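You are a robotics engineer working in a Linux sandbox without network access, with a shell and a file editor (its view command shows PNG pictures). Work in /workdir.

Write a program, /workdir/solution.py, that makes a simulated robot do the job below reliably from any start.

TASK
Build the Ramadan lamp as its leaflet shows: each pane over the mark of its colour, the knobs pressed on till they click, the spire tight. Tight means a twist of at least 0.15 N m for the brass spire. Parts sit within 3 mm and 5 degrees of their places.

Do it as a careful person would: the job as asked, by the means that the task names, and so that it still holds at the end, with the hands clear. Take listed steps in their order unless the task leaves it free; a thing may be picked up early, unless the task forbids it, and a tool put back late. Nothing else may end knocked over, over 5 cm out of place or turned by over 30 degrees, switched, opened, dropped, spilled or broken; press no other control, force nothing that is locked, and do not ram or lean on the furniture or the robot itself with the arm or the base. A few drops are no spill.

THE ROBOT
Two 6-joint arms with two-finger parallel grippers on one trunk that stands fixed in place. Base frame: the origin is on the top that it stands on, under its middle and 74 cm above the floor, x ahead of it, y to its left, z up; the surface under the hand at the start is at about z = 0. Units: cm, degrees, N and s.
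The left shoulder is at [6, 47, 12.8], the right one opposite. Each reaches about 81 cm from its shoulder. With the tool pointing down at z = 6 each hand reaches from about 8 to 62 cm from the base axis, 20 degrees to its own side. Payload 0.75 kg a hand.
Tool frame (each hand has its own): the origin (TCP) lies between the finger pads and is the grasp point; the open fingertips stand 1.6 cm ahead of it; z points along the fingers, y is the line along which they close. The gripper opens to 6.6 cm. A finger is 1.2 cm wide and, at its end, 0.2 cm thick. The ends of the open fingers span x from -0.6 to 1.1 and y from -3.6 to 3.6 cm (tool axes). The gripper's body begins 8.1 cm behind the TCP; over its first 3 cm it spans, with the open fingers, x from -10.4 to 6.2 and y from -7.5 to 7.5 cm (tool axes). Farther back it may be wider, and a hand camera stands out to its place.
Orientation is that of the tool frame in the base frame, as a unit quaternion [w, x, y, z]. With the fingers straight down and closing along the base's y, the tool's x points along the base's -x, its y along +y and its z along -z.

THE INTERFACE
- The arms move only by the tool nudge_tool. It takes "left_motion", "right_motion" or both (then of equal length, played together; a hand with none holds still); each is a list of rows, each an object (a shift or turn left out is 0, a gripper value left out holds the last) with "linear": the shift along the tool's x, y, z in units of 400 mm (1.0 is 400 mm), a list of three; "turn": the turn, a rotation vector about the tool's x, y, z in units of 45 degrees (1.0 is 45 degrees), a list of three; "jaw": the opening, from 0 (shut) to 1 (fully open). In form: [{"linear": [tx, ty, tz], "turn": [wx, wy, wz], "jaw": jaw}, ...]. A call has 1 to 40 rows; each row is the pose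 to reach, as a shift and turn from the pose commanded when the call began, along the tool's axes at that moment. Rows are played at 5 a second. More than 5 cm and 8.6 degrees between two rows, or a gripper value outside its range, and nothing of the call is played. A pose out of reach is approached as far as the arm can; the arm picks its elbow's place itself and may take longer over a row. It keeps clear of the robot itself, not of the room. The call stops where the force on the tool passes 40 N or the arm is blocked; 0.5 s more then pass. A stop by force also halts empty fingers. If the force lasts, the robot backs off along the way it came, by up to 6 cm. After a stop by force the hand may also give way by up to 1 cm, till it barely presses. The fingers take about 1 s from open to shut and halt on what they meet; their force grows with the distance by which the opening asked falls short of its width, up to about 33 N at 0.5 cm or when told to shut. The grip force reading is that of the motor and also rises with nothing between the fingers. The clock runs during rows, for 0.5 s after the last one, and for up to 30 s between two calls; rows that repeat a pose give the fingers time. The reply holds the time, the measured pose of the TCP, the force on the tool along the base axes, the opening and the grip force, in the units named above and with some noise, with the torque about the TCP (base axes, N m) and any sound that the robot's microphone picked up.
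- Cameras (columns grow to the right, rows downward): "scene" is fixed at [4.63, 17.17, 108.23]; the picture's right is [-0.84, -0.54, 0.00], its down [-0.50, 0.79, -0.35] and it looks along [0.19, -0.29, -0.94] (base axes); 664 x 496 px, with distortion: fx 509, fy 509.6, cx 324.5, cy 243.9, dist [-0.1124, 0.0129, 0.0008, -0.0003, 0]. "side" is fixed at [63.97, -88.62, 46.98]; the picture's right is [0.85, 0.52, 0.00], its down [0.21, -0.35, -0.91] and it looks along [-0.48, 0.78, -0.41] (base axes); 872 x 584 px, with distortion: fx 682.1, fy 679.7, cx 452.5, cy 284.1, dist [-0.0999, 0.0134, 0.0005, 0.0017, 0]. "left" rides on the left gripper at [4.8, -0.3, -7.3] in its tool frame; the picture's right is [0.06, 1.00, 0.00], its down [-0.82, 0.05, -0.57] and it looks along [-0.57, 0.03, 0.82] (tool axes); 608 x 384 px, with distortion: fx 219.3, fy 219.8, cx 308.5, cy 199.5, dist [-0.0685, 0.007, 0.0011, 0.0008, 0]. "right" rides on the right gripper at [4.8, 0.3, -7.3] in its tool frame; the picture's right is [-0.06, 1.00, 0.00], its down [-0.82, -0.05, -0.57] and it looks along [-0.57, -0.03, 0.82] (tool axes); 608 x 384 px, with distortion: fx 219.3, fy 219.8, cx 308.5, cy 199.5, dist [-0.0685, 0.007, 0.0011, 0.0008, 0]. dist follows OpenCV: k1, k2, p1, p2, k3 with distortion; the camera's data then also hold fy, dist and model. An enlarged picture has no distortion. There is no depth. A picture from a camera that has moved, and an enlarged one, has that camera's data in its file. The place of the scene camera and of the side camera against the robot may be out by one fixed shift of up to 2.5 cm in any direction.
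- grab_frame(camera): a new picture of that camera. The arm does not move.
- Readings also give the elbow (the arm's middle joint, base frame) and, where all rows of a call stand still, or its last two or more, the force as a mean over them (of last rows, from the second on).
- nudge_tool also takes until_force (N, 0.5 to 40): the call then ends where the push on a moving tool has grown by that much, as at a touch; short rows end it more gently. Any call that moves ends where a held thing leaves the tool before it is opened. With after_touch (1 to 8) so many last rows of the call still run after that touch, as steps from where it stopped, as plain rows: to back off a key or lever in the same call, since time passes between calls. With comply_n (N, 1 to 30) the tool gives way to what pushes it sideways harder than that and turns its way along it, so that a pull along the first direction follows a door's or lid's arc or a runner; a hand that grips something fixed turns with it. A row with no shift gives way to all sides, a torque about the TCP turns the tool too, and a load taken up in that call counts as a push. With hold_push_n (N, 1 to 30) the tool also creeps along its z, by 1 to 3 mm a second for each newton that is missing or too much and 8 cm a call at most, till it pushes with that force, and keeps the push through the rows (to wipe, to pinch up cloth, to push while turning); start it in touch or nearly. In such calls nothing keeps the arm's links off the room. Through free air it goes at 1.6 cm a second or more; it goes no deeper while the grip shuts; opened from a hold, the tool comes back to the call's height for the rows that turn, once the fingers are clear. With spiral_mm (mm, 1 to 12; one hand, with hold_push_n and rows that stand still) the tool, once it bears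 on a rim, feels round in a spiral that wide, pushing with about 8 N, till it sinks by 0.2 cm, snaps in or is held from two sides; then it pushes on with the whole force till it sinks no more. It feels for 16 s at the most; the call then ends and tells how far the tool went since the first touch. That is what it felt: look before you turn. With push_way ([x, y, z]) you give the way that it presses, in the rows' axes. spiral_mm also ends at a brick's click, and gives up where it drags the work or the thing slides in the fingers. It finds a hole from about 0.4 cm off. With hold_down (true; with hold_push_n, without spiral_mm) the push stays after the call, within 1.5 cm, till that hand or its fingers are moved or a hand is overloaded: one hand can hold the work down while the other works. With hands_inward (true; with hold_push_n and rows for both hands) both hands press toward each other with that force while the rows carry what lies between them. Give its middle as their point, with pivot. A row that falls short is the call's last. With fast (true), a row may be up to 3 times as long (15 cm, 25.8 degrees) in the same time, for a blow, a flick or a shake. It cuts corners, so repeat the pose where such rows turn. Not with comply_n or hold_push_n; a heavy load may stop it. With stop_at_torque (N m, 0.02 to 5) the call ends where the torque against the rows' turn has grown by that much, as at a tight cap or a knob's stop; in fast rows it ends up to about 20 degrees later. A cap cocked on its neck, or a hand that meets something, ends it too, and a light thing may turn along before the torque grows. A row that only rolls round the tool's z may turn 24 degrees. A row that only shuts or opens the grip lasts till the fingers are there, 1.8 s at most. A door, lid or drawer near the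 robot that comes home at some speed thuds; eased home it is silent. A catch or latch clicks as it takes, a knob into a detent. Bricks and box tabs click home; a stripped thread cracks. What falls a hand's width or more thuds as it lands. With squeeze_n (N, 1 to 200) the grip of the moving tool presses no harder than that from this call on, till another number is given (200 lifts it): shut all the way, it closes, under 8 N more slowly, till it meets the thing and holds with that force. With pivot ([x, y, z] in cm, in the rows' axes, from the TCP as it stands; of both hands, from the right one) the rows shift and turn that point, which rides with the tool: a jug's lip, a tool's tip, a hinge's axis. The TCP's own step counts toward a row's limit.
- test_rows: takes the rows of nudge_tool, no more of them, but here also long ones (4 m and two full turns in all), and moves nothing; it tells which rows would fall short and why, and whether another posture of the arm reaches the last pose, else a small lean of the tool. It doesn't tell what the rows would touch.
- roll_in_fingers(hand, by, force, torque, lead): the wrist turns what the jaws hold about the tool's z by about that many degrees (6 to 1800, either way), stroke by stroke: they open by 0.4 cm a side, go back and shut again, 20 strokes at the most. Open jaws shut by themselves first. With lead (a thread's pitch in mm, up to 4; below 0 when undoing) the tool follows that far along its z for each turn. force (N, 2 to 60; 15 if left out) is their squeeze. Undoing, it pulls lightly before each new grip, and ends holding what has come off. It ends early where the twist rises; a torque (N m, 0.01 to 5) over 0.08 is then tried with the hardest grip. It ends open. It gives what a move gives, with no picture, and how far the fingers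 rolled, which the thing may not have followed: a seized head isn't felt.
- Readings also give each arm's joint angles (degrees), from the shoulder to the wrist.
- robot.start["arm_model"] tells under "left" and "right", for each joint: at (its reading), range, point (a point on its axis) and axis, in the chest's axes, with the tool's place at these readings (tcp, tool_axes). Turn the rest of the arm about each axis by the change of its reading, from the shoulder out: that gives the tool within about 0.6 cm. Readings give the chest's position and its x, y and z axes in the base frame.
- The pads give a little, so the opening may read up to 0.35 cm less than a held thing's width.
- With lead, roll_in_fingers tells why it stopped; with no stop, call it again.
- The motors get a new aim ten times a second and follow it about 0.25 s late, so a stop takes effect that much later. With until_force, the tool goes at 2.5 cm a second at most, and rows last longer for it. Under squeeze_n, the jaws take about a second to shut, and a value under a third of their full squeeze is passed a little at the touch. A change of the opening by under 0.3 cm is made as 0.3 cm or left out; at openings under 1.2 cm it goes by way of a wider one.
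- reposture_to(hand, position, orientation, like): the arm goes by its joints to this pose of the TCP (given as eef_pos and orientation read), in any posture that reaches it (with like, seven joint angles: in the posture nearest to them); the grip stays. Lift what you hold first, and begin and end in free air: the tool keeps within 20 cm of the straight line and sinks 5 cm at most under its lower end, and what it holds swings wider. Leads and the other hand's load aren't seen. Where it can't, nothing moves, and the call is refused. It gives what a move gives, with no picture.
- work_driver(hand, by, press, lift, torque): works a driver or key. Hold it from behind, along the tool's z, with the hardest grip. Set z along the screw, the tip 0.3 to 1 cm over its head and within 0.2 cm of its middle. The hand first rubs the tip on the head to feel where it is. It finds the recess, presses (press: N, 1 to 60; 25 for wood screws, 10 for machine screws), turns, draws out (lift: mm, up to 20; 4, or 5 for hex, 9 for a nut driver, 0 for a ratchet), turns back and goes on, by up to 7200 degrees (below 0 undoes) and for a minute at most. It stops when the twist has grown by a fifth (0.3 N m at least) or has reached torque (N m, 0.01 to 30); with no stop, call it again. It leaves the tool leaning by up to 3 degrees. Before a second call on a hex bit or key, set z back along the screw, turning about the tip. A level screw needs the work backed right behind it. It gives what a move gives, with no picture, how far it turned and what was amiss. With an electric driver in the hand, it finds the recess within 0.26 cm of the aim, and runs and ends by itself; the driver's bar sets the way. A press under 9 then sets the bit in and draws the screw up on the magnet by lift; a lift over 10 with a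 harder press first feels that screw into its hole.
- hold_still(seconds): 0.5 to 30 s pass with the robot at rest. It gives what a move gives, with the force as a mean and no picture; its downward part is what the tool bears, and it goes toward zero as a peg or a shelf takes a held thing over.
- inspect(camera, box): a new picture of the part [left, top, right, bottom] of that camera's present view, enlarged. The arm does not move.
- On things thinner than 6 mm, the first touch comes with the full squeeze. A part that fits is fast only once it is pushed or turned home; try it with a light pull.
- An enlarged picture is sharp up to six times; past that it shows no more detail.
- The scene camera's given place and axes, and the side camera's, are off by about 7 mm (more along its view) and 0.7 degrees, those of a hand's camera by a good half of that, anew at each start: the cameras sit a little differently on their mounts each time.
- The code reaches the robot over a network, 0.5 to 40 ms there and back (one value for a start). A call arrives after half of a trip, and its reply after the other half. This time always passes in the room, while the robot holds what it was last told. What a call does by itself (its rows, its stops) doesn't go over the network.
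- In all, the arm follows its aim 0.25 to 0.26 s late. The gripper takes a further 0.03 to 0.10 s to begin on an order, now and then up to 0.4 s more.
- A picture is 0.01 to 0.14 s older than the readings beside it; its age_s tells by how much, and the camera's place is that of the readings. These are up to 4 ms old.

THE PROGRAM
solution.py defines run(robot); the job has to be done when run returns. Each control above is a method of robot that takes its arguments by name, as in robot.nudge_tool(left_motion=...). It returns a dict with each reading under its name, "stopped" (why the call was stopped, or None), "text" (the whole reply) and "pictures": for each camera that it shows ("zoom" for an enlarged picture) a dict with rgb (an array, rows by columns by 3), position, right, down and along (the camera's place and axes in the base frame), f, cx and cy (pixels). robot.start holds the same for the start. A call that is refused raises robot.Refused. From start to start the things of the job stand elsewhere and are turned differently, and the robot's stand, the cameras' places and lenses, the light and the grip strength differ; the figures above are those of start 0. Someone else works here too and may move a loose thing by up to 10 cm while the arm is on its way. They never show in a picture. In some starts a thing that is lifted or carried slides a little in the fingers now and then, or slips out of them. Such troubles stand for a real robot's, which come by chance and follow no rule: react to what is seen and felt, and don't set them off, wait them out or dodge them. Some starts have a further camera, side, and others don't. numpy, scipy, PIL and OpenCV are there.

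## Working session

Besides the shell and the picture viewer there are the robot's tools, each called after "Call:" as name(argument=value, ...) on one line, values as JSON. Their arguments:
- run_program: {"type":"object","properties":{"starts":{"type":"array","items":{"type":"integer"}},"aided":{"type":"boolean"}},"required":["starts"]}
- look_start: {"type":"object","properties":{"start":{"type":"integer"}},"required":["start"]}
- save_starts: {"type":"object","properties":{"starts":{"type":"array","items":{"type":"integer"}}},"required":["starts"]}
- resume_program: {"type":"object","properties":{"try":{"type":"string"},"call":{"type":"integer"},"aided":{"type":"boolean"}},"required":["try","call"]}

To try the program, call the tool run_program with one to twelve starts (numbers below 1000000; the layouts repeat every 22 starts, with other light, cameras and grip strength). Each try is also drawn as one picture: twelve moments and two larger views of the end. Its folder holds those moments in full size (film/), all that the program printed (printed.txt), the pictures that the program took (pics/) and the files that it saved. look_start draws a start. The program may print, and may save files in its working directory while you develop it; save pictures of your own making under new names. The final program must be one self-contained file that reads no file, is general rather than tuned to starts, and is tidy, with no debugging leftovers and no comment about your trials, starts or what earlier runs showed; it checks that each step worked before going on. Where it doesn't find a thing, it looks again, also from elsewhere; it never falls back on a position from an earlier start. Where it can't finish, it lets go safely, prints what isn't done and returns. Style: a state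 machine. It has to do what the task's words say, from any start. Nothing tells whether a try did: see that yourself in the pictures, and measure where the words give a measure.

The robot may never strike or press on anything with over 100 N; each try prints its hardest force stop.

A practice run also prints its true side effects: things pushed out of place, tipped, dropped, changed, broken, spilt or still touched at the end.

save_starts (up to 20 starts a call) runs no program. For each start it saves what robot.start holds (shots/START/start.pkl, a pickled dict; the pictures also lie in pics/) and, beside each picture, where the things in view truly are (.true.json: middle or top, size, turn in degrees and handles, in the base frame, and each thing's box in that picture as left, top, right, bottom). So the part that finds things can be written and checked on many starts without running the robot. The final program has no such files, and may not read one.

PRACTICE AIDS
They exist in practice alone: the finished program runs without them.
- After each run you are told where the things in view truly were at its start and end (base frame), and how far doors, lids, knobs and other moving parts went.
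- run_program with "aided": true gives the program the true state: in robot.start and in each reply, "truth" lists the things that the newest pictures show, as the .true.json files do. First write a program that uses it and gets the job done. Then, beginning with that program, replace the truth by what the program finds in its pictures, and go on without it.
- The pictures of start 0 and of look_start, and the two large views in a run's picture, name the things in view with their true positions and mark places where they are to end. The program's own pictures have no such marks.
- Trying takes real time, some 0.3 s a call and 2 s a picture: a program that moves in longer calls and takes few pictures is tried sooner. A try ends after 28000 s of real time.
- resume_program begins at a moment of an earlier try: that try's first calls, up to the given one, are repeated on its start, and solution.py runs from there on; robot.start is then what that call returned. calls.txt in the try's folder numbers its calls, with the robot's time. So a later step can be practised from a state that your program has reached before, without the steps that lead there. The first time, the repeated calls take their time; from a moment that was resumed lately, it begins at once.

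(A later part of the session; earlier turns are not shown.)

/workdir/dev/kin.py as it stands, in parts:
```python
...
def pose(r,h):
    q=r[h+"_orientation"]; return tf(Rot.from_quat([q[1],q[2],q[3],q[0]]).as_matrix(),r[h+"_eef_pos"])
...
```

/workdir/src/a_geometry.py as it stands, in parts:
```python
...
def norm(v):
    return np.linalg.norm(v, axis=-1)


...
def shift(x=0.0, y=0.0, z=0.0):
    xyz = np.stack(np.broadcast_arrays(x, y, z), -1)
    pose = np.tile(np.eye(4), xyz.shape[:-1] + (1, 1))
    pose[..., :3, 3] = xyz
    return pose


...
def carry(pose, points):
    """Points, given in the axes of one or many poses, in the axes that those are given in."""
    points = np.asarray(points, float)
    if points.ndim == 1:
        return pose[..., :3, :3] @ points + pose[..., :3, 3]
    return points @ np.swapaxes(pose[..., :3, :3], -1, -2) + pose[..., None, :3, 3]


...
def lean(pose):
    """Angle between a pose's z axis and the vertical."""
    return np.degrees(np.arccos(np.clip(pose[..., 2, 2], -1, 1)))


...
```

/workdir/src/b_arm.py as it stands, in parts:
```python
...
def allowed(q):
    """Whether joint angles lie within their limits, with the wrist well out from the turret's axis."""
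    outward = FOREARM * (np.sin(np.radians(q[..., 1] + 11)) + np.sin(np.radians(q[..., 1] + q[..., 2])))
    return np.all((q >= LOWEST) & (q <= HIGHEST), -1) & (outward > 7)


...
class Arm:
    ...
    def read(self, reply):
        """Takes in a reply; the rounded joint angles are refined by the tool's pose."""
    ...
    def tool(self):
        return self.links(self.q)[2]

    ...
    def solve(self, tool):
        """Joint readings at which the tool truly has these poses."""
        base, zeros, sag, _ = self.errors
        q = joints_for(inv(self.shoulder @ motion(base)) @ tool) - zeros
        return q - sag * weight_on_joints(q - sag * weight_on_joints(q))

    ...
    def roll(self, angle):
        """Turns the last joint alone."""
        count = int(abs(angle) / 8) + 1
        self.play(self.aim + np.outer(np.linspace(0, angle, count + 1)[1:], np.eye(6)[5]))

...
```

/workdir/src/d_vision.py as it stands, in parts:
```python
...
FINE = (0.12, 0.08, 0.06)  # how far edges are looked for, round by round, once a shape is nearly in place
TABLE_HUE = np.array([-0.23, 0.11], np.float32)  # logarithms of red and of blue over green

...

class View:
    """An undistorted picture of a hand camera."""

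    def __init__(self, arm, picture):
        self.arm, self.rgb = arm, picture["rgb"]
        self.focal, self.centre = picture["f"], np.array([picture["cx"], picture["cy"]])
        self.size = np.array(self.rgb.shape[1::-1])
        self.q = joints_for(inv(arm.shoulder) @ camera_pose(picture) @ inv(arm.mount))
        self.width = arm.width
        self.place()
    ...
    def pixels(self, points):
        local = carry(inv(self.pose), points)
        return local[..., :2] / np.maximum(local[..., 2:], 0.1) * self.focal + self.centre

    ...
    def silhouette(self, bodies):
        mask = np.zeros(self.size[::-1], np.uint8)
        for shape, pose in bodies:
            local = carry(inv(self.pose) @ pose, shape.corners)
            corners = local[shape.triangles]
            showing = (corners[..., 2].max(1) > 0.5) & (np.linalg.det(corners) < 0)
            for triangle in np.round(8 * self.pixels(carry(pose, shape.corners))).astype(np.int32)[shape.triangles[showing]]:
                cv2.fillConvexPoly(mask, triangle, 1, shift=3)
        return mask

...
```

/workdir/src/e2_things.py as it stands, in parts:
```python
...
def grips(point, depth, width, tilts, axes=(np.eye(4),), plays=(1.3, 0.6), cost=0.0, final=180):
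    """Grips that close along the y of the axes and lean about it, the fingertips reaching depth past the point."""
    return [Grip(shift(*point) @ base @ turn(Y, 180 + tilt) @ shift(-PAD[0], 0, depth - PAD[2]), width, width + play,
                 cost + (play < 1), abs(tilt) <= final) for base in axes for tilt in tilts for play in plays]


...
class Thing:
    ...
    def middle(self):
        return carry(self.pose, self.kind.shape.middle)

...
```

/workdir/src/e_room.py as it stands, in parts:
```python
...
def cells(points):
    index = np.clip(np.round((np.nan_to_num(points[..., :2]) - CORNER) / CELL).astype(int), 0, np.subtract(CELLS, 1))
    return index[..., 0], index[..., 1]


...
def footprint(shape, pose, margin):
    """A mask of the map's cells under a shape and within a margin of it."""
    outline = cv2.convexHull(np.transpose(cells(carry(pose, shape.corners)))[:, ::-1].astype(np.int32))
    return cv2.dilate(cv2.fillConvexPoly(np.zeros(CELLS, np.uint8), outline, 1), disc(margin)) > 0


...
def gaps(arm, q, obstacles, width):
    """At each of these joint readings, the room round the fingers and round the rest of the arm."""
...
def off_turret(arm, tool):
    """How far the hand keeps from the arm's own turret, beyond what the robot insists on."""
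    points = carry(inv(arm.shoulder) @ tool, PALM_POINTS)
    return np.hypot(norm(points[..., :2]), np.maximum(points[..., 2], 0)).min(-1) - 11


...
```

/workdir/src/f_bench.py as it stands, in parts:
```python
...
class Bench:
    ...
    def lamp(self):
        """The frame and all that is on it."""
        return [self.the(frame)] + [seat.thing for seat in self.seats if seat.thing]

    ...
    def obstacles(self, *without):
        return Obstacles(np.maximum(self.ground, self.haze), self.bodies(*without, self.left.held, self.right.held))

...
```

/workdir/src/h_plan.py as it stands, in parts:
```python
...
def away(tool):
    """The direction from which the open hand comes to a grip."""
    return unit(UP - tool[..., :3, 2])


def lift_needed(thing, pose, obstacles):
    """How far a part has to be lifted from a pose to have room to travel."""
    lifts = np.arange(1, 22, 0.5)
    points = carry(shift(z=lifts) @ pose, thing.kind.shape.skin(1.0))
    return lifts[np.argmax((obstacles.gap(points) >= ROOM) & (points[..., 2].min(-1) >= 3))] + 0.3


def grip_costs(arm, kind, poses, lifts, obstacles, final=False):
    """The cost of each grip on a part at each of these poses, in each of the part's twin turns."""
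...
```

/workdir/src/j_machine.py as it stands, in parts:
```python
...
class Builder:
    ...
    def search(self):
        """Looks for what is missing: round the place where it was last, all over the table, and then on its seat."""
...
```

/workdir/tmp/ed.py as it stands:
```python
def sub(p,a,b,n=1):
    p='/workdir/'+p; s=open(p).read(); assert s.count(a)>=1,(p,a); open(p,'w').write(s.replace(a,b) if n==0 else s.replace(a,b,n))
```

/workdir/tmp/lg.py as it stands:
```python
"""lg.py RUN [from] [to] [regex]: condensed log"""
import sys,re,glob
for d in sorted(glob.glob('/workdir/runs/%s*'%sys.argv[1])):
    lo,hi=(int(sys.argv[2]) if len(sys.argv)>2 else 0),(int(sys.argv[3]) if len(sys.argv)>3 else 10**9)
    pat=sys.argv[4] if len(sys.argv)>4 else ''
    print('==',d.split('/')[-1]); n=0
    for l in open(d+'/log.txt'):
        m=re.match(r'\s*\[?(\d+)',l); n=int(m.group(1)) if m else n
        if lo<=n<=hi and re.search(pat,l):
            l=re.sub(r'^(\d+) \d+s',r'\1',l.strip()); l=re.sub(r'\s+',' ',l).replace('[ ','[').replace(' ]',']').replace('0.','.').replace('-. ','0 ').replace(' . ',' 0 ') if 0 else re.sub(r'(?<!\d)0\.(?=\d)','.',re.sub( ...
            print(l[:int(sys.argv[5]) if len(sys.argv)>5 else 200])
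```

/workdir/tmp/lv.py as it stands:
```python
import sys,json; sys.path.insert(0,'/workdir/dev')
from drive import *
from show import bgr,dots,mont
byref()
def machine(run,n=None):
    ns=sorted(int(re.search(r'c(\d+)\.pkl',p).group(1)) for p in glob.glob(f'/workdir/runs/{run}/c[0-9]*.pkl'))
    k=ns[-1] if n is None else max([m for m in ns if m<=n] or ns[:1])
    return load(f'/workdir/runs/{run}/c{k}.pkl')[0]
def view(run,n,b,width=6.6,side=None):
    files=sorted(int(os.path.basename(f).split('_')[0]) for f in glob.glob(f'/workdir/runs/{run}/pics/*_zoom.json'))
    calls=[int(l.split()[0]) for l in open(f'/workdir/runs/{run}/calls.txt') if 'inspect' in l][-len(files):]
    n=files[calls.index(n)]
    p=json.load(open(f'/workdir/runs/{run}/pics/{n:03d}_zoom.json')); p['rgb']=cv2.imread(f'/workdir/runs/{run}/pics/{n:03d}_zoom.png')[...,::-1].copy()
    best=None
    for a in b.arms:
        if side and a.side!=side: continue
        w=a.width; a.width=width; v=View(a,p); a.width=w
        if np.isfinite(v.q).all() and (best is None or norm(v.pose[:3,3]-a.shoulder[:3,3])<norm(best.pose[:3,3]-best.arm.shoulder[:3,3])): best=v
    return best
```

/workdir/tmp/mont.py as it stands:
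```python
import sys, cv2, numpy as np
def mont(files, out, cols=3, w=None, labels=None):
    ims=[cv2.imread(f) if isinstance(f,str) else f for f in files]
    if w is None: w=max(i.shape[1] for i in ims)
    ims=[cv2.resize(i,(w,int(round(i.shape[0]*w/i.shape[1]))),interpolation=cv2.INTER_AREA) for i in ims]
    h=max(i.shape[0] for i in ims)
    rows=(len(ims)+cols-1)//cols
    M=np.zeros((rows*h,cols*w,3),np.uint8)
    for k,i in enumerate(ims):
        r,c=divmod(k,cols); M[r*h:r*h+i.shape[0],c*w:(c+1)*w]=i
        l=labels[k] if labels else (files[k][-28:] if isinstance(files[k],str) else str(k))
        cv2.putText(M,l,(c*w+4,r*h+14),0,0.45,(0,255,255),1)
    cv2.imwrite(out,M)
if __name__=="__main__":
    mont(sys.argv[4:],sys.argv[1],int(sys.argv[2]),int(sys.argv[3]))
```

```bash
cd /workdir/tmp; python3 - <<'E'
import re,glob
for d in sorted(glob.glob('/workdir/runs/039*')):
    L=open(d+'/log.txt').read().split('\n'); cur=None; mv=''
    for l in L:
        m=re.search(r' move (\w+) (\d+) (\d+) seat',l)
        if m: mv=m.group(1)[0]+' '+m.group(3)
        if 'state press_home' in l: mv='cone'
        m=re.match(r'(\d+) \d+s press (\S+) \[(.*)\] (\S+)',l)
        if m:
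            if cur is None: cur=[m.group(1),mv,[],'']
            f=m.group(3).split(); cur[2].append('%.0f/%d'%(float(f[2]),100*(0.8-float(m.group(2))))+('w%.1f'%float(m.group(4)) if mv=='cone' else ''))
        elif 'heard' in l and cur: cur[3]+=l.split(':')[1]
        elif 'state' in l and cur: print(d[-1],cur[0],cur[1],' '.join(cur[2][::2] if len(cur[2])>7 else cur[2]),cur[2][-1],cur[3] or '--NONE--'); cur=None
E
```

```text
0 1211 r 60 8/0 13/1 14/1 19/3 23/12 23/12  snap
0 1291 l 60 6/0 11/1 15/2 18/2 21/17 21/17  snap
0 1365 r 60 7/-1 10/1 14/1 17/2 21/12 21/12  snap
0 1454 l 75 8/0 11/0 15/2 19/11 19/11  snap
0 1522 r 60 6/-1 10/0 13/0 15/12 15/12  snap
0 1640 l 45 6/0 12/0 16/2 20/2 23/10 23/10  snap
1 1223 r 60 9/0 12/1 14/2 20/15 20/15  snap
1 1319 r 75 6/1 10/2 12/3 18/7 20/8 23/10 23/10  snap pop
1 1401 l 45 6/1 11/3 14/2 17/11 17/33 17/33  snap
1 1476 r 90 4/1 12/3 19/4 28/6 33/7 33/7 --NONE--
1 1518 cone 3/1w0.9 6/9w1.0 10/24w1.1 13/34w1.1 11/63w1.3 10/145w1.2 10/145w1.2 --NONE--
1 1599 l 60 7/2 10/2 13/5 16/18 16/18  snap
2 1618 r 60 8/2 12/3 16/8 16/8  snap
2 1688 r 75 8/1 11/2 11/8 11/8  snap
2 1820 l 60 7/0 10/1 13/14 13/14  snap
2 1894 r 60 7/-1 11/0 16/6 16/6  snap
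2 1961 r 45 7/0 14/1 15/1 18/9 18/9  snap
2 2044 l 60 7/4 10/6 11/11 11/11  snap
4 1195 r 75 7/-1 13/1 20/21 27/20 31/20 --NONE--
4 1233 cone 0/-3w0.9 3/-4w0.9 10/11w1.0 18/26w1.1 12/176w1.1 12/176w1.1 --NONE--
4 1346 l 75 4/2 7/1 12/3 13/14 13/14  snap
4 1504 l 45 6/0 10/2 15/12 15/12  snap
4 1596 r 60 6/0 11/1 15/12 15/12  snap
4 1673 r 45 8/1 12/2 14/3 17/14 17/14  snap
5 1056 l 75 7/1 11/1 14/2 18/3 22/14 22/14  snap
5 1123 r 45 3/0 12/2 16/2 16/13 16/13  snap
5 1191 r 90 5/3 12/4 20/7 28/10 34/11 34/11 --NONE--
5 1235 cone 2/1w0.9 9/12w1.0 11/16w1.0 16/28w1.0 16/28w1.0  snap
5 1308 r 45 7/0 11/2 16/1 18/11 18/11  snap
5 1380 r 45 -0/-1 10/20 15/21 22/56 25/57 31/59 31/59 --NONE--
5 1428 cone 4/-1w0.9 7/11w0.9 12/25w1.0 15/36w1.0 17/39w1.1 20/54w1.1 20/54w1.1  snap
6 1167 r 60 4/1 11/1 14/2 20/3 22/8 26/11 26/11  snap pop
6 1244 l 75 7/1 11/2 13/10 13/10  snap
6 1311 r 45 10/0 12/1 16/2 18/1 23/6 29/18 29/18  snap
6 1387 r 45 8/1 11/3 14/13 14/13  snap
6 1483 r 45 8/0 12/2 17/3 18/3 22/5 23/23 23/23  snap
7 1248 r 60 9/0 11/2 13/14 13/14  snap
7 1620 r 75 7/0 14/2 22/13 31/14 31/14 --NONE--
7 1669 cone 7/1w1.0 9/2w1.0 14/3w1.0 16/8w1.0 20/16w1.0 22/31w1.1 14/165w1.1 14/165w1.1 --NONE--
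7 1771 cone 6/0w1.0 11/3w1.0 13/16w1.0 19/18w1.0 19/32w1.1 22/35w1.1 16/172w1.1 16/172w1.1 --NONE--
7 1812 cone 8/-1w1.0 14/11w1.0 22/24w1.1 27/27w1.1 29/66w1.2  snap
7 1893 r 45 6/0 9/1 14/3 16/15 16/15  snap
8 1147 l 60 7/1 11/2 15/7 19/11 21/11 23/26 23/26  snap
8 1231 r 60 8/0 11/2 15/2 18/14 18/14  snap
8 1351 r 45 9/1 13/1 15/1 17/11 17/11  snap pop snap
8 1432 r 45 9/1 14/2 16/13 16/13  snap
8 1503 r 45 5/-1 8/0 12/0 16/1 21/11 21/11  snap
8 1581 l 45 6/1 14/3 18/16 27/30 32/31 32/31 --NONE--
8 1655 cone 6/0w1.0 9/7w1.0 12/19w1.0 14/22w1.0 20/23w1.1 21/31w1.1 11/168w1.1 11/168w1.1 --NONE--
```

```bash
cd /workdir/tmp; python3 lg.py 039_start6 1498 1566 '' 150; python3 lg.py 039_start4 1686 1730 '' 260 | head -30; ls ../runs/039_start6/n15*.jpg | head; python3 mont.py /workdir/tmp/m.png 3 450 $(ls ../runs/039_start6/n15*.jpg | head -6)
```

```text
== 039_start6
1504 locate knob .9 .67 [33.03 -15.66 .64] 90
1504 move right 45 45 seat
1509 locate knob .0 .73 [33. -15.65 .64] 90
1509 SETBACK the knob is not where it was
1509 state recover
1509 state search
1529 searched True []
1529 state choose
1529 state fetch
1532 locate knob .89 .68 [32.99 -15.65 .64] 90
1532 move right 45 45 seat
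1536 locate knob .0 .71 [33. -15.63 .64] 90
1536 SETBACK the knob is not where it was
1536 state recover
1536 state search
1557 searched True []
1557 state choose
1557 state fetch
1560 locate knob .9 .64 [32.99 -15.66 .64] 90
1560 move right 45 45 seat
1564 locate knob .0 .75 [33.03 -15.66 .65] 90
1564 SETBACK the knob is not where it was
1564 state recover
1564 state search
== 039_start4
1692 locate knob .88 .85 [12.58 -31.55 .64] 90
1692 move right 45 45 seat
1697 locate knob .81 .84 [12.55 -31.51 .64] 90
[1698] None right hand out of reach, approached as far as the arm can: row 2 (row 2: the arm would meet the robot's body; short by .7 cm and .0 degrees)
1698 SETBACK the right arm was stopped: out of reach
1698 state recover
1698 state choose
1698 state fetch
1704 locate knob .88 .85 [12.59 -31.55 .64] 89
1704 move right 44 45 seat
1709 locate knob .82 .81 [12.59 -31.52 .66] 90
[1710] None right hand out of reach, approached as far as the arm can: row 2 (row 2: the arm would meet the robot's body; short by .8 cm and .0 degrees)
1710 SETBACK the right arm was stopped: out of reach
1710 state recover
1710 state choose
1710 state fetch
[1713] None right hand out of reach, approached as far as the arm can: row 5 (row 5: the arm would meet the robot's body; short by .4 cm and 4.0 degrees)
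1713 SETBACK the right arm was stopped: out of reach
1713 state recover
1713 state choose
1713 state fetch
1717 locate knob .89 .78 [12.61 -31.53 .65] 90
1717 move right 45 45 seat
1723 locate knob .81 .81 [12.59 -31.56 .65] 90
[1724] None right hand out of reach, approached as far as the arm can: row 2 (row 2: the arm would meet the robot's body; short by .8 cm and .0 degrees)
1724 SETBACK the right arm was stopped: out of reach
1724 state recover
1724 state choose
1724 state fetch
../runs/039_start6/n1504.jpg
../runs/039_start6/n1509.jpg
../runs/039_start6/n1532.jpg
../runs/039_start6/n1536.jpg
../runs/039_start6/n1560.jpg
../runs/039_start6/n1564.jpg
../runs/039_start6/n1587.jpg
../runs/039_start6/n1591.jpg
```

View /workdir/tmp/m.png

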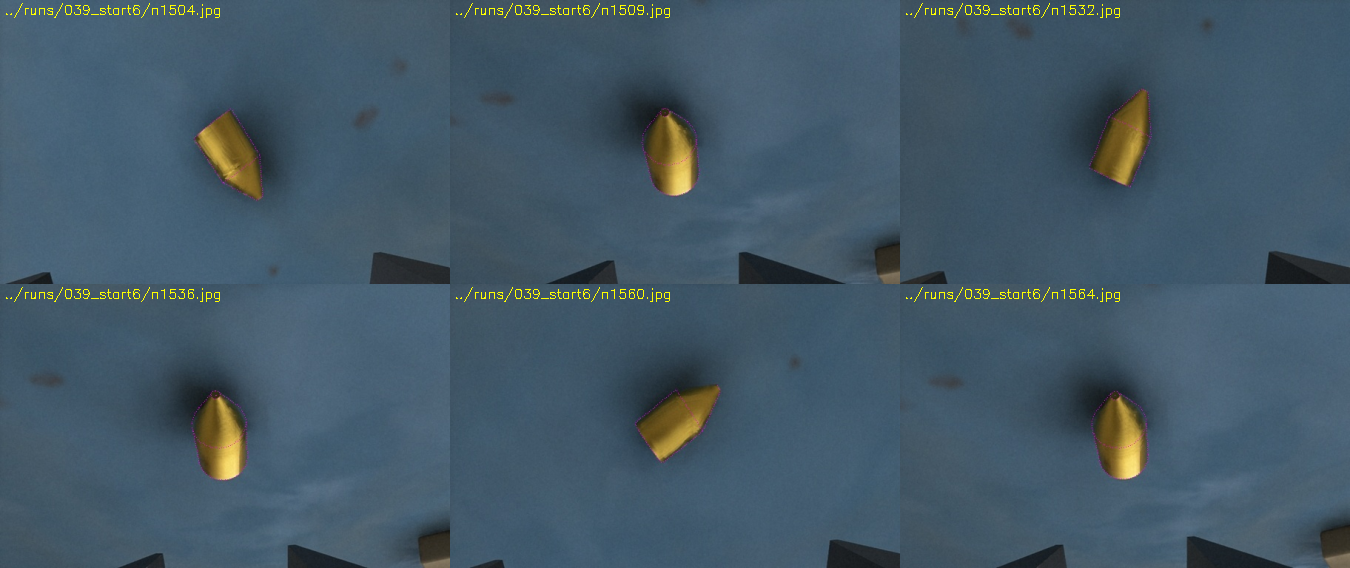

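```bash
cd /workdir/tmp; cat > k1.py <<'E'
from lv import *
m=machine('039_start6',1505); b=m.bench
v=view('039_start6',1509,b,2.6,'right')
t=min(b.loose,key=lambda t:norm(t.middle-(33,-15.6,.6)))
px=v.pixels(t.middle).astype(int); print(px,v.pose[:3,3],v.pose[:3,2])
for o in b.things:
    if o is not t and v.silhouette([o.body])[px[1],px[0]]: print(o.kind.name,o.middle,carry(inv(v.pose)@o.pose,o.kind.shape.corners)[:,2].min())
m=machine('039_start4',1700); b=m.bench; a=b.right
print(a.q,a.tool[:3,3],off_turret(a,a.tool[None]))
t=m.move.thing; tool=t.pose@m.move.twin@m.move.grip.pose
print(a.solve(tool),off_turret(a,tool[None]),tool)
p=carry(inv(a.shoulder)@a.tool,PALM_POINTS); i=np.hypot(norm(p[:,:2]),np.maximum(p[:,2],0)).argmin(); print(p[i],PALM_POINTS[i])
E
python3 k1.py; grep -h "out of reach" ../runs/0{2,3}*/log.txt | grep -o "(row.*" | sed 's/row [0-9]*: //; s/short.*//' | sort | uniq -c
```

```text
[298 237] [ 42.8  -20.99   8.07] [-0.88  0.44 -0.17]
leaflet [56.2 -7.  19. ] -26.445557039317688
[  22.47   -3.31  147.84   31.45   72.15 -151.66] [ 13.79 -32.29   4.51] [-1.22]
[  25.1     2.65  150.21   35.21   64.98 -155.88] [-1.47] [[  0.62  -0.48  -0.62  12.76]
 [ -0.34  -0.88   0.34 -31.63]
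 [ -0.71   0.    -0.71   1.71]
 [  0.     0.     0.     1.  ]]
[ 7.48  6.3  -1.64] [-2.   7.5 -7.4]
      2 (joint 5 at its end (1 is at the shoulder); 
      1 (the arm can't take that pose from this posture; 
      1 (the arm is stretched; 
     19 (the arm would meet the robot's body; 
```

```bash
cd /workdir/tmp; cat > ed1.py <<'E'
from ed import sub
sub('src/d_vision.py','''            local = carry(inv(self.pose) @ pose, shape.corners)
            corners = local[shape.triangles]
            showing = (corners[..., 2].max(1) > 0.5) & (np.linalg.det(corners) < 0)
            for triangle in np.round(8 * self.pixels(carry(pose, shape.corners))).astype(np.int32)[shape.triangles[showing]]:
                cv2.fillConvexPoly(mask, triangle, 1, shift=3)
''','''            triangles = carry(inv(self.pose) @ pose, shape.corners)[shape.triangles]
            triangles = triangles[(triangles[..., 2].max(1) > NEAREST) & (np.linalg.det(triangles) < 0)]
            whole = triangles[..., 2].min(1) >= NEAREST
            for group in [triangles[whole]] + [in_front(triangle)[None] for triangle in triangles[~whole]]:
                for outline in np.round(8 * (group[..., :2] / group[..., 2:] * self.focal + self.centre)).astype(np.int32):
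                    cv2.fillConvexPoly(mask, outline, 1, shift=3)
''')
sub('src/d_vision.py','''class View:
''','''def in_front(polygon):
    """The part of a polygon, given in a camera's axes, that lies before its lens."""
    kept = []
    for a, b in zip(polygon, np.roll(polygon, -1, 0)):
        if a[2] >= NEAREST:
            kept.append(a)
        if (a[2] >= NEAREST) != (b[2] >= NEAREST):
            kept.append(a + (b - a) * (NEAREST - a[2]) / (b[2] - a[2]))
    return np.array(kept)


class View:
''')
sub('src/d_vision.py','''TABLE_HUE =''','''NEAREST = 0.5
TABLE_HUE =''')
E
python3 ed1.py; python3 k1.py | head -3; python3 lg.py 039_start1 0 330 'state|move|pull ' 100 | head -30;  python3 lg.py 039_start5 0 330 'state|move|stock' 100 | head; cat > k2.py <<'E'
from lv import *
import h_plan
def best(b,t):
    ob=b.obstacles(t); c=np.array([grip_costs(a,t.kind,t.pose[None],[lift_needed(t,t.pose,ob)],ob)[0] for a in b.arms])
    i=np.unravel_index(c.argmin(),c.shape)
    return round(c.min(),1),np.isfinite(c).sum(),b.arms[i[0]].side,round(180-lean(t.pose@t.kind.twins[i[2]]@t.kind.grips[i[1]].pose)),t.kind.grips[i[1]].width
for s in (0,1,2,4,5,6,7,8):
  for n in (0,1100):
    b=machine('039_start%d'%s,n).bench
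    print(s,n,b.the(frame).middle[:2],[(t.kind.name[:3],*np.round(t.middle[:2]).tolist(),*best(b,t)) for t in b.loose if t.kind in(knob,spire,blue_bead,white_bead) and best(b,t)[0]>1.5])
E
python3 k2.py
```

```text
[298 237] [ 42.8  -20.99   8.07] [-0.88  0.44 -0.17]
[  22.47   -3.31  147.84   31.45   72.15 -151.66] [ 13.79 -32.29   4.51] [-1.22]
[  25.1     2.65  150.21   35.21   64.98 -155.88] [-1.47] [[  0.62  -0.48  -0.62  12.76]
== 039_start1
0 state take_bearings
125 state choose
125 state fetch
128 move left 0 0 [8.61 19.26 1.25]
147 state deliver
163 state choose
163 state fetch
167 move left 15 15 [17.6 26.4 0.]
186 state deliver
203 state choose
203 state fetch
207 move right 0 0 [16.4 -20.16 .65]
225 state deliver
241 state choose
241 state pull
248 before pull .83
260 pull [1.28 -.02 -.17] [12.3 -16.9 -.1] 1.43
261 pull [1.34 .65 -.17] [12.8 -11.1 -1.4] 1.39
262 pull [.8 .59 -.18] [13. -7.1 -3.3] 1.43
263 pull [.27 .19 -.19] [14.1 -9.6 -3.5] 1.46
264 pull [-.7 -.14 -.14] [10.1 -7.8 -5.7] 1.46
265 pull [-.52 -.15 -.04] [9.1 -11. -5.9] 1.43
266 pull [.02 -.01 .03] [8.7 -11. -7.3] 1.39
268 state find_lamp
272 state choose
272 state fetch
275 move left 0 0 seat
299 state deliver
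== 039_start5
0 state take_bearings
124 stock [-.87 .82 -.9 .93 -.84 .78] []
124 state choose
124 state pull
141 state find_lamp
146 state choose
146 state pull
163 state find_lamp
168 state choose
0 0 [29.74  0.22] [('kno', 25.0, -30.0, np.float64(2.3), np.int64(53), 'right', 0, 2.4)]
0 1100 [22.78  6.18] []
1 0 [32.15 -1.32] [('kno', 29.0, -13.0, np.float64(2.9), np.int64(21), 'right', 15, 2.4), ('kno', 47.0, 4.0, np.float64(inf), np.int64(0), 'left', 30, 1.3)]
1 1100 [18.92  3.83] [('kno', 9.0, 4.0, np.float64(inf), np.int64(0), 'left', 30, 1.3)]
2 0 [ 38.4  -11.53] []
2 1100 [20.34  4.62] []
4 0 [16.83 -1.28] []
4 1100 [16.22  3.82] []
5 0 [27.    9.94] [('kno', 8.0, 1.0, np.float64(inf), np.int64(0), 'left', 30, 1.3)]
5 1100 [25.7   8.01] [('kno', 8.0, 1.0, np.float64(inf), np.int64(0), 'left', 30, 1.3)]
6 0 [30.36 -2.96] []
6 1100 [18.19  4.26] []
7 0 [31.13  8.36] [('kno', 15.0, -35.0, np.float64(2.1), np.int64(40), 'right', 15, 2.4)]
7 1100 [23.14  6.19] [('kno', 15.0, -35.0, np.float64(2.1), np.int64(40), 'right', 15, 2.4)]
8 0 [33.62 -1.16] [('kno', 29.0, -27.0, np.float64(3.4), np.int64(10), 'right', 10, 2.4), ('kno', 48.0, -1.0, np.float64(inf), np.int64(0), 'left', 30, 1.3)]
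8 1100 [20.7   5.07] [('kno', 17.0, -4.0, np.float64(1.8), np.int64(4), 'right', 30, 1.3)]
```

```bash
cd /workdir/tmp; cat > k3.py <<'E'
from lv import *
b=machine('039_start5',1100).bench
t=min(b.loose,key=lambda t:norm(t.middle-(8.7,1.5,.6))); print(t.pose)
print([(o.kind.name,o.middle) for o in b.things if norm(o.middle[:2]-t.middle[:2])<19 and o not in b.lamp[1:]])
ob=b.obstacles(t)
for a in b.arms:
  for g in knob.grips:
    for tw in knob.twins:
        tool=t.pose@tw@g.pose
        if abs(tool[2,1])<.12 and tool[2,2]<.05 and g.opening-g.width<1:
            st=np.array([tool,shift(*away(tool)*LOOK)@tool]); q=a.solve(st)
            if allowed(q).all():
                tips,body=gaps(a,q,ob,g.opening)
                if body[0]>0.2: print(a.side,g.width,tool[:3,2],tool[:3,0],tips,body)
im=np.clip(ob.layers[...,0]*40,0,255).astype(np.uint8); c=cells(t.middle); im=cv2.cvtColor(im,cv2.COLOR_GRAY2BGR); im[footprint(*t.body,0)]=(0,200,255)
cv2.imwrite('m.png',cv2.resize(im[c[0]-70:c[0]+110,c[1]-90:c[1]+90],None,fx=3,fy=3,interpolation=0))
E
python3 k3.py | head -40
```

```text
[[-0.   -0.99 -0.13  8.53]
 [ 0.   -0.13  0.99  0.16]
 [-1.    0.    0.    0.65]
 [ 0.    0.    0.    1.  ]]
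[('frame', array([25.7 ,  8.01,  7.3 ])), ('board', array([11.58, -3.19,  1.  ])), ('knob', array([8.38, 1.35, 0.65]))]
left 2.4 [-0.42 -0.05 -0.91] [ 0.9   0.12 -0.42] [0.  2.2] [0.4 0.8]
left 1.55 [-0.13 -0.31 -0.94] [-0.36 -0.87  0.34] [0.  1.4] [0.8 0.4]
left 1.55 [-0.21  0.27 -0.94] [-0.57  0.75  0.34] [0.  1.4] [1.4 2.2]
left 1.55 [-0.21  0.27 -0.94] [ 0.57 -0.75 -0.34] [0.  1.4] [0.8 2.2]
left 1.55 [-0.13 -0.31 -0.94] [ 0.36  0.87 -0.34] [0.  1.4] [0.4 0.8]
right 2.4 [-0.42 -0.05 -0.91] [ 0.9   0.12 -0.42] [0.  2.2] [0.4 0.8]
right 1.55 [-0.13 -0.31 -0.94] [-0.36 -0.87  0.34] [0.  1.4] [0.8 0.4]
right 1.55 [-0.21  0.27 -0.94] [-0.57  0.75  0.34] [0.  1.4] [1.4 2.2]
right 1.55 [-0.21  0.27 -0.94] [ 0.57 -0.75 -0.34] [0.  1.4] [0.8 2.2]
right 1.55 [-0.13 -0.31 -0.94] [ 0.36  0.87 -0.34] [0.  1.4] [0.4 0.8]
```

View /workdir/tmp/m.png

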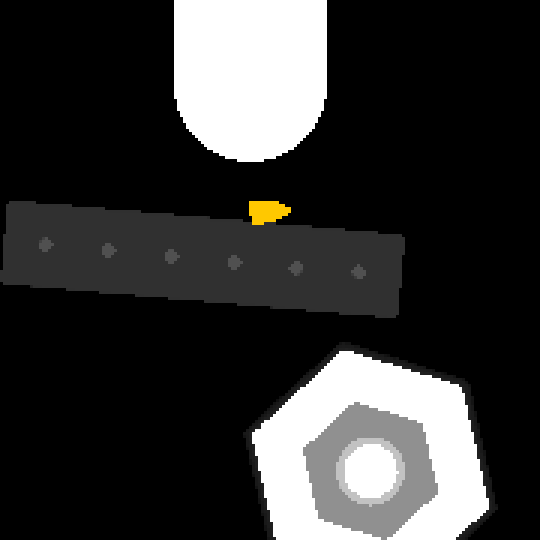

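```bash
cd /workdir/tmp; python3 lg.py 039_start0 1995 2075 '' 130 | grep -v 'state' | head -40;  python3 lg.py 039_start8 1990 2190 'twist|tight|home|off' 130 | awk 'NR<8 || NR%9==0 || NR>146' | head -45
```

```text
== 039_start0
2000 sight spire [-.03 -.1 0. .28 .05 .15] base [-.03 -.07 .05] [0. -0. 0.] .95/183 .82/92 .75/169
2008 sight spire [.03 -.09 -.05 .18 .06 .15] base [-.06 -.02 .03] [.04 -.14 .03] .95/182 .97/220 .79/92 .77/166 .62/51 .87/212
2008 off [.04 -.14 1.45 -.41 .44 -.4]
2014 over [-.01 -.02 .82] [-1.8 3. -1.7]
2022 home .3 [-.04 -.01 .32] [3.5 -8.1 8.1]
2028 sight spire [-.01 -0. 0. -.21 -.32 .5] base [-.09 .03 .05] [.05 -.05 .04] .96/182 .96/224 .70/91 .73/165 .78/30 .90/182
2028 off [-.01 -.01 .32 0. -.16 -.11]
2031 twist .43 [.06 -.02 .35] 2.37 1
2032 twist .05 [-.12 .06 .36] 2.4 8
2033 twist .26 [-.31 -.05 .39] 2.34 3
2034 twist .23 [-.23 -.12 .41] 2.3 10
2035 twist .16 [-.29 -.08 .44] 2.11 3
2036 twist .24 [-.7 -.2 .47] 1.82 8
2037 twist .14 [-.74 -.39 .72] 1.15 11
2038 twist .01 [-.26 -.29 .9] 1.09 9
[2039] stopped in row 2 (left hand): the held thing left the tool; the commanded pose is now the measured one stopped in row 2 (le
2039 SETBACK the left arm was stopped: stopped in row 2 (left hand): the held thing left the tool; the commanded pose is now the m
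2048 sight spire [.06 .03 .37 .19 -.14 .06] base [.08 -.05 .05] [.05 -.03 .02] .96/202 .95/250 .83/105 .85/164 .78/18 .92/193
2048 seated [-.03 .01 .32 .16 -.32 -.23] .96
2048 SETBACK the spire is not home
2054 sight spire [.09 .04 .03 -.09 -.01 -.16] base [.09 -.03 .03] [0. 0. 0.] .92/200 .80/119 .73/172
2067 at grip -.01 [.05 .01 -.01] [5.2 -10.3 5.2]
2068 width 2.4
2070 twist .05 [-0. .05 .36] 2.4 0
2071 twist .00 [-.03 .01 .35] 2.4 7
2072 twist .03 [-.03 .01 .35] 2.4 1
2073 twist .04 [.03 -.04 .36] 2.4 0
2074 twist .04 [-.02 -.06 .35] 2.4 7
2075 twist .03 [-.03 -.03 .33] 2.4 8
== 039_start8
1993 off [.06 -.05 1.12 .41 .16 .42]
2006 home .41 [.04 .07 .34] [5. -10.2 7.5]
2012 off [-.02 -.02 .33 .41 -.48 0.]
2015 twist .16 [-.02 -.02 .31] 2.41 -4
2016 twist .13 [.06 -.08 .3] 2.37 3
2017 twist .38 [-.01 -.04 .22] 2.33 6
2019 twist .07 [-.01 -.05 .16] 2.37 4
2028 twist .00 [.02 -.09 .11] 2.26 6
2037 twist .01 [-.03 .03 .09] 2.26 6
2053 twist .06 [.02 -0. .02] 2.37 0
2062 twist .03 [-.06 -.01 0.] 2.37 4
2077 twist .03 [.01 .04 .19] 2.41 1
2086 twist .04 [.01 -.04 .13] 2.41 1
2095 twist .03 [-.05 -.01 .07] 2.41 8
2115 twist .01 [.06 -.07 .42] 2.33 3
2124 twist .02 [-.1 -.03 .38] 2.33 8
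2133 twist .03 [-.01 .09 .33] 2.33 0
2149 twist .01 [.03 -.01 .05] 2.41 1
2158 twist .04 [.08 .03 -.03] 2.41 8
2178 twist .29 [.05 0. .19] 2.37 1
```

```bash
cd /workdir/tmp; python3 lg.py 039_start7 0 130 'calibrated|cal ' 400 | tail -3; python3 lg.py 039_start7 1170 1470 'sight|off|home|over|in ' 170 | head -36; python3 mont.py /workdir/tmp/m.png 1 1600 ../runs/039_start7/n1193.jpg ../runs/039_start7/n1905.jpg $(ls ../runs/039_start7/n13[4-9]*.jpg | sed -n '2p')
```

```text
122 cal left .85
125 cal left .85
125 calibrated [31.13 8.36 0. 0. 0. 29.63] [.01 0. .03 .01 .01 .01 .01 .01 .02 .03 .04 .03 .04 .03 .03 .04]
== 039_start7
1173 in .95 [.1 .08 1.5] [4.2 13. 5.6]
1179 home .58 [.02 .11 -.16] [3.5 11.1 7.9]
1185 sight collar [.06 .11 .02 .12 .69 .34] base [-.23 -.03 -.12] [-.03 -.1 -.02] .44/208 .89/288 .58/297 .60/297 .75/493 .74/577
1185 off [-.02 -.26 -.11 -.61 -.18 -.05]
1193 sight collar [-.23 -.01 -.38 .35 .25 -.3] base [-.21 -.07 -.08] [-.03 -.05 -.03] .36/236 .97/301 .52/301 .53/304 .76/470 .74/571
1220 sight knob [.09 .08 -.42 -.58 6.85 1.52] base [.01 -.01 .03] [0. 0. 0.] .79/175 .64/93 .78/209
1228 sight knob [.02 .06 .05 .35 1.8 -.79] base [.1 .08 .01] [-0. -.16 -.04] .61/121 .77/140 .71/94 .67/192 .77/109 .87/163
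1228 off [-.2 .1 1.81 -.69 1.89 -.17]
1234 over [.03 .05 .95] [-.6 .6 2.3]
1239 in .03 [.03 .04 .32] [-.4 1.5 2.]
1241 home .61 [.08 .12 .13] [-3.9 -7.4 10.3]
1247 sight knob [.07 -.02 -.26 -.46 1.99 1.05] base [-.03 -.03 .08] [.1 -.07 -.07] .74/120 .79/141 .65/43 .85/190 .85/111 .91/167
1247 off [-.05 -.03 .11 .78 1.89 .99]
1259 sight knob [.01 0. .07 -.23 -.11 -3.01] base [.01 -.02 .05] [.09 -.08 -.07] .85/195 .80/192 .76/71 .81/144 .80/105 .91/170
1267 state recover
1313 sight knob [.14 -.01 -.11 -.02 -3.93 .73] base [.04 -.01 .03] [0. 0. 0.] .89/129 .70/117 .87/285
1321 sight knob [.02 .01 -.17 -.07 -3.22 .72] base [.01 -.02 .04] [.02 -.07 -.12] .91/127 .62/157 .64/128 .86/288 .48/42 .81/119
1321 off [.17 -.04 1.84 -1.18 -2.94 .14]
1327 over [-.06 -.01 .99] [-.1 1.4 2.]
1334 home .62 [-.05 -.02 .56] [-.9 -5.7 9.]
1340 sight knob [0. .01 .02 0. .23 -.32] base [.02 -.02 .04] [.01 -.05 -.09] .89/130 .73/134 .78/177 .86/320 .71/53 .79/119
1340 off [.01 -.04 .56 .07 .84 .12]
1346 over [-.06 .01 1.02] [.2 -1.8 2.4]
1354 home .75 [-.02 .01 .57] [-1.6 -5.6 9.7]
1360 sight knob [-.01 -.05 -0. -.05 -.83 -.03] base [-.01 -.01 .06] [.05 -.05 -.09] .93/130 .74/129 .77/183 .84/318 .68/53 .75/117
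1360 off [-.01 -.05 .53 -.42 -.23 .21]
1368 over [.1 -.05 1.03] [-.7 -3.4 2.2]
1375 home .7 [.03 .06 .69] [-1. -7.7 8.5]
1381 sight knob [.03 .02 .02 -.13 -3.52 .11] base [-.01 .01 .05] [.03 -.05 -.08] .90/131 .74/131 .74/177 .88/325 .70/57 .77/122
1381 off [-.07 .02 .7 -.35 -3.22 -.48]
1387 over [-0. -0. 1.02] [.4 2. 1.3]
1394 home .67 [0. -.05 .64] [-1.4 -3.7 9.4]
1400 sight knob [-.01 -0. .01 .01 -1.09 -.07] base [-0. -0. .06] [.04 -.06 -.07] .89/129 .71/130 .73/154 .88/312 .67/56 .76/118
1400 off [.01 -.02 .61 -.31 -.99 .48]
1410 over [-.05 -.03 1.] [-.2 1.2 2.2]
```

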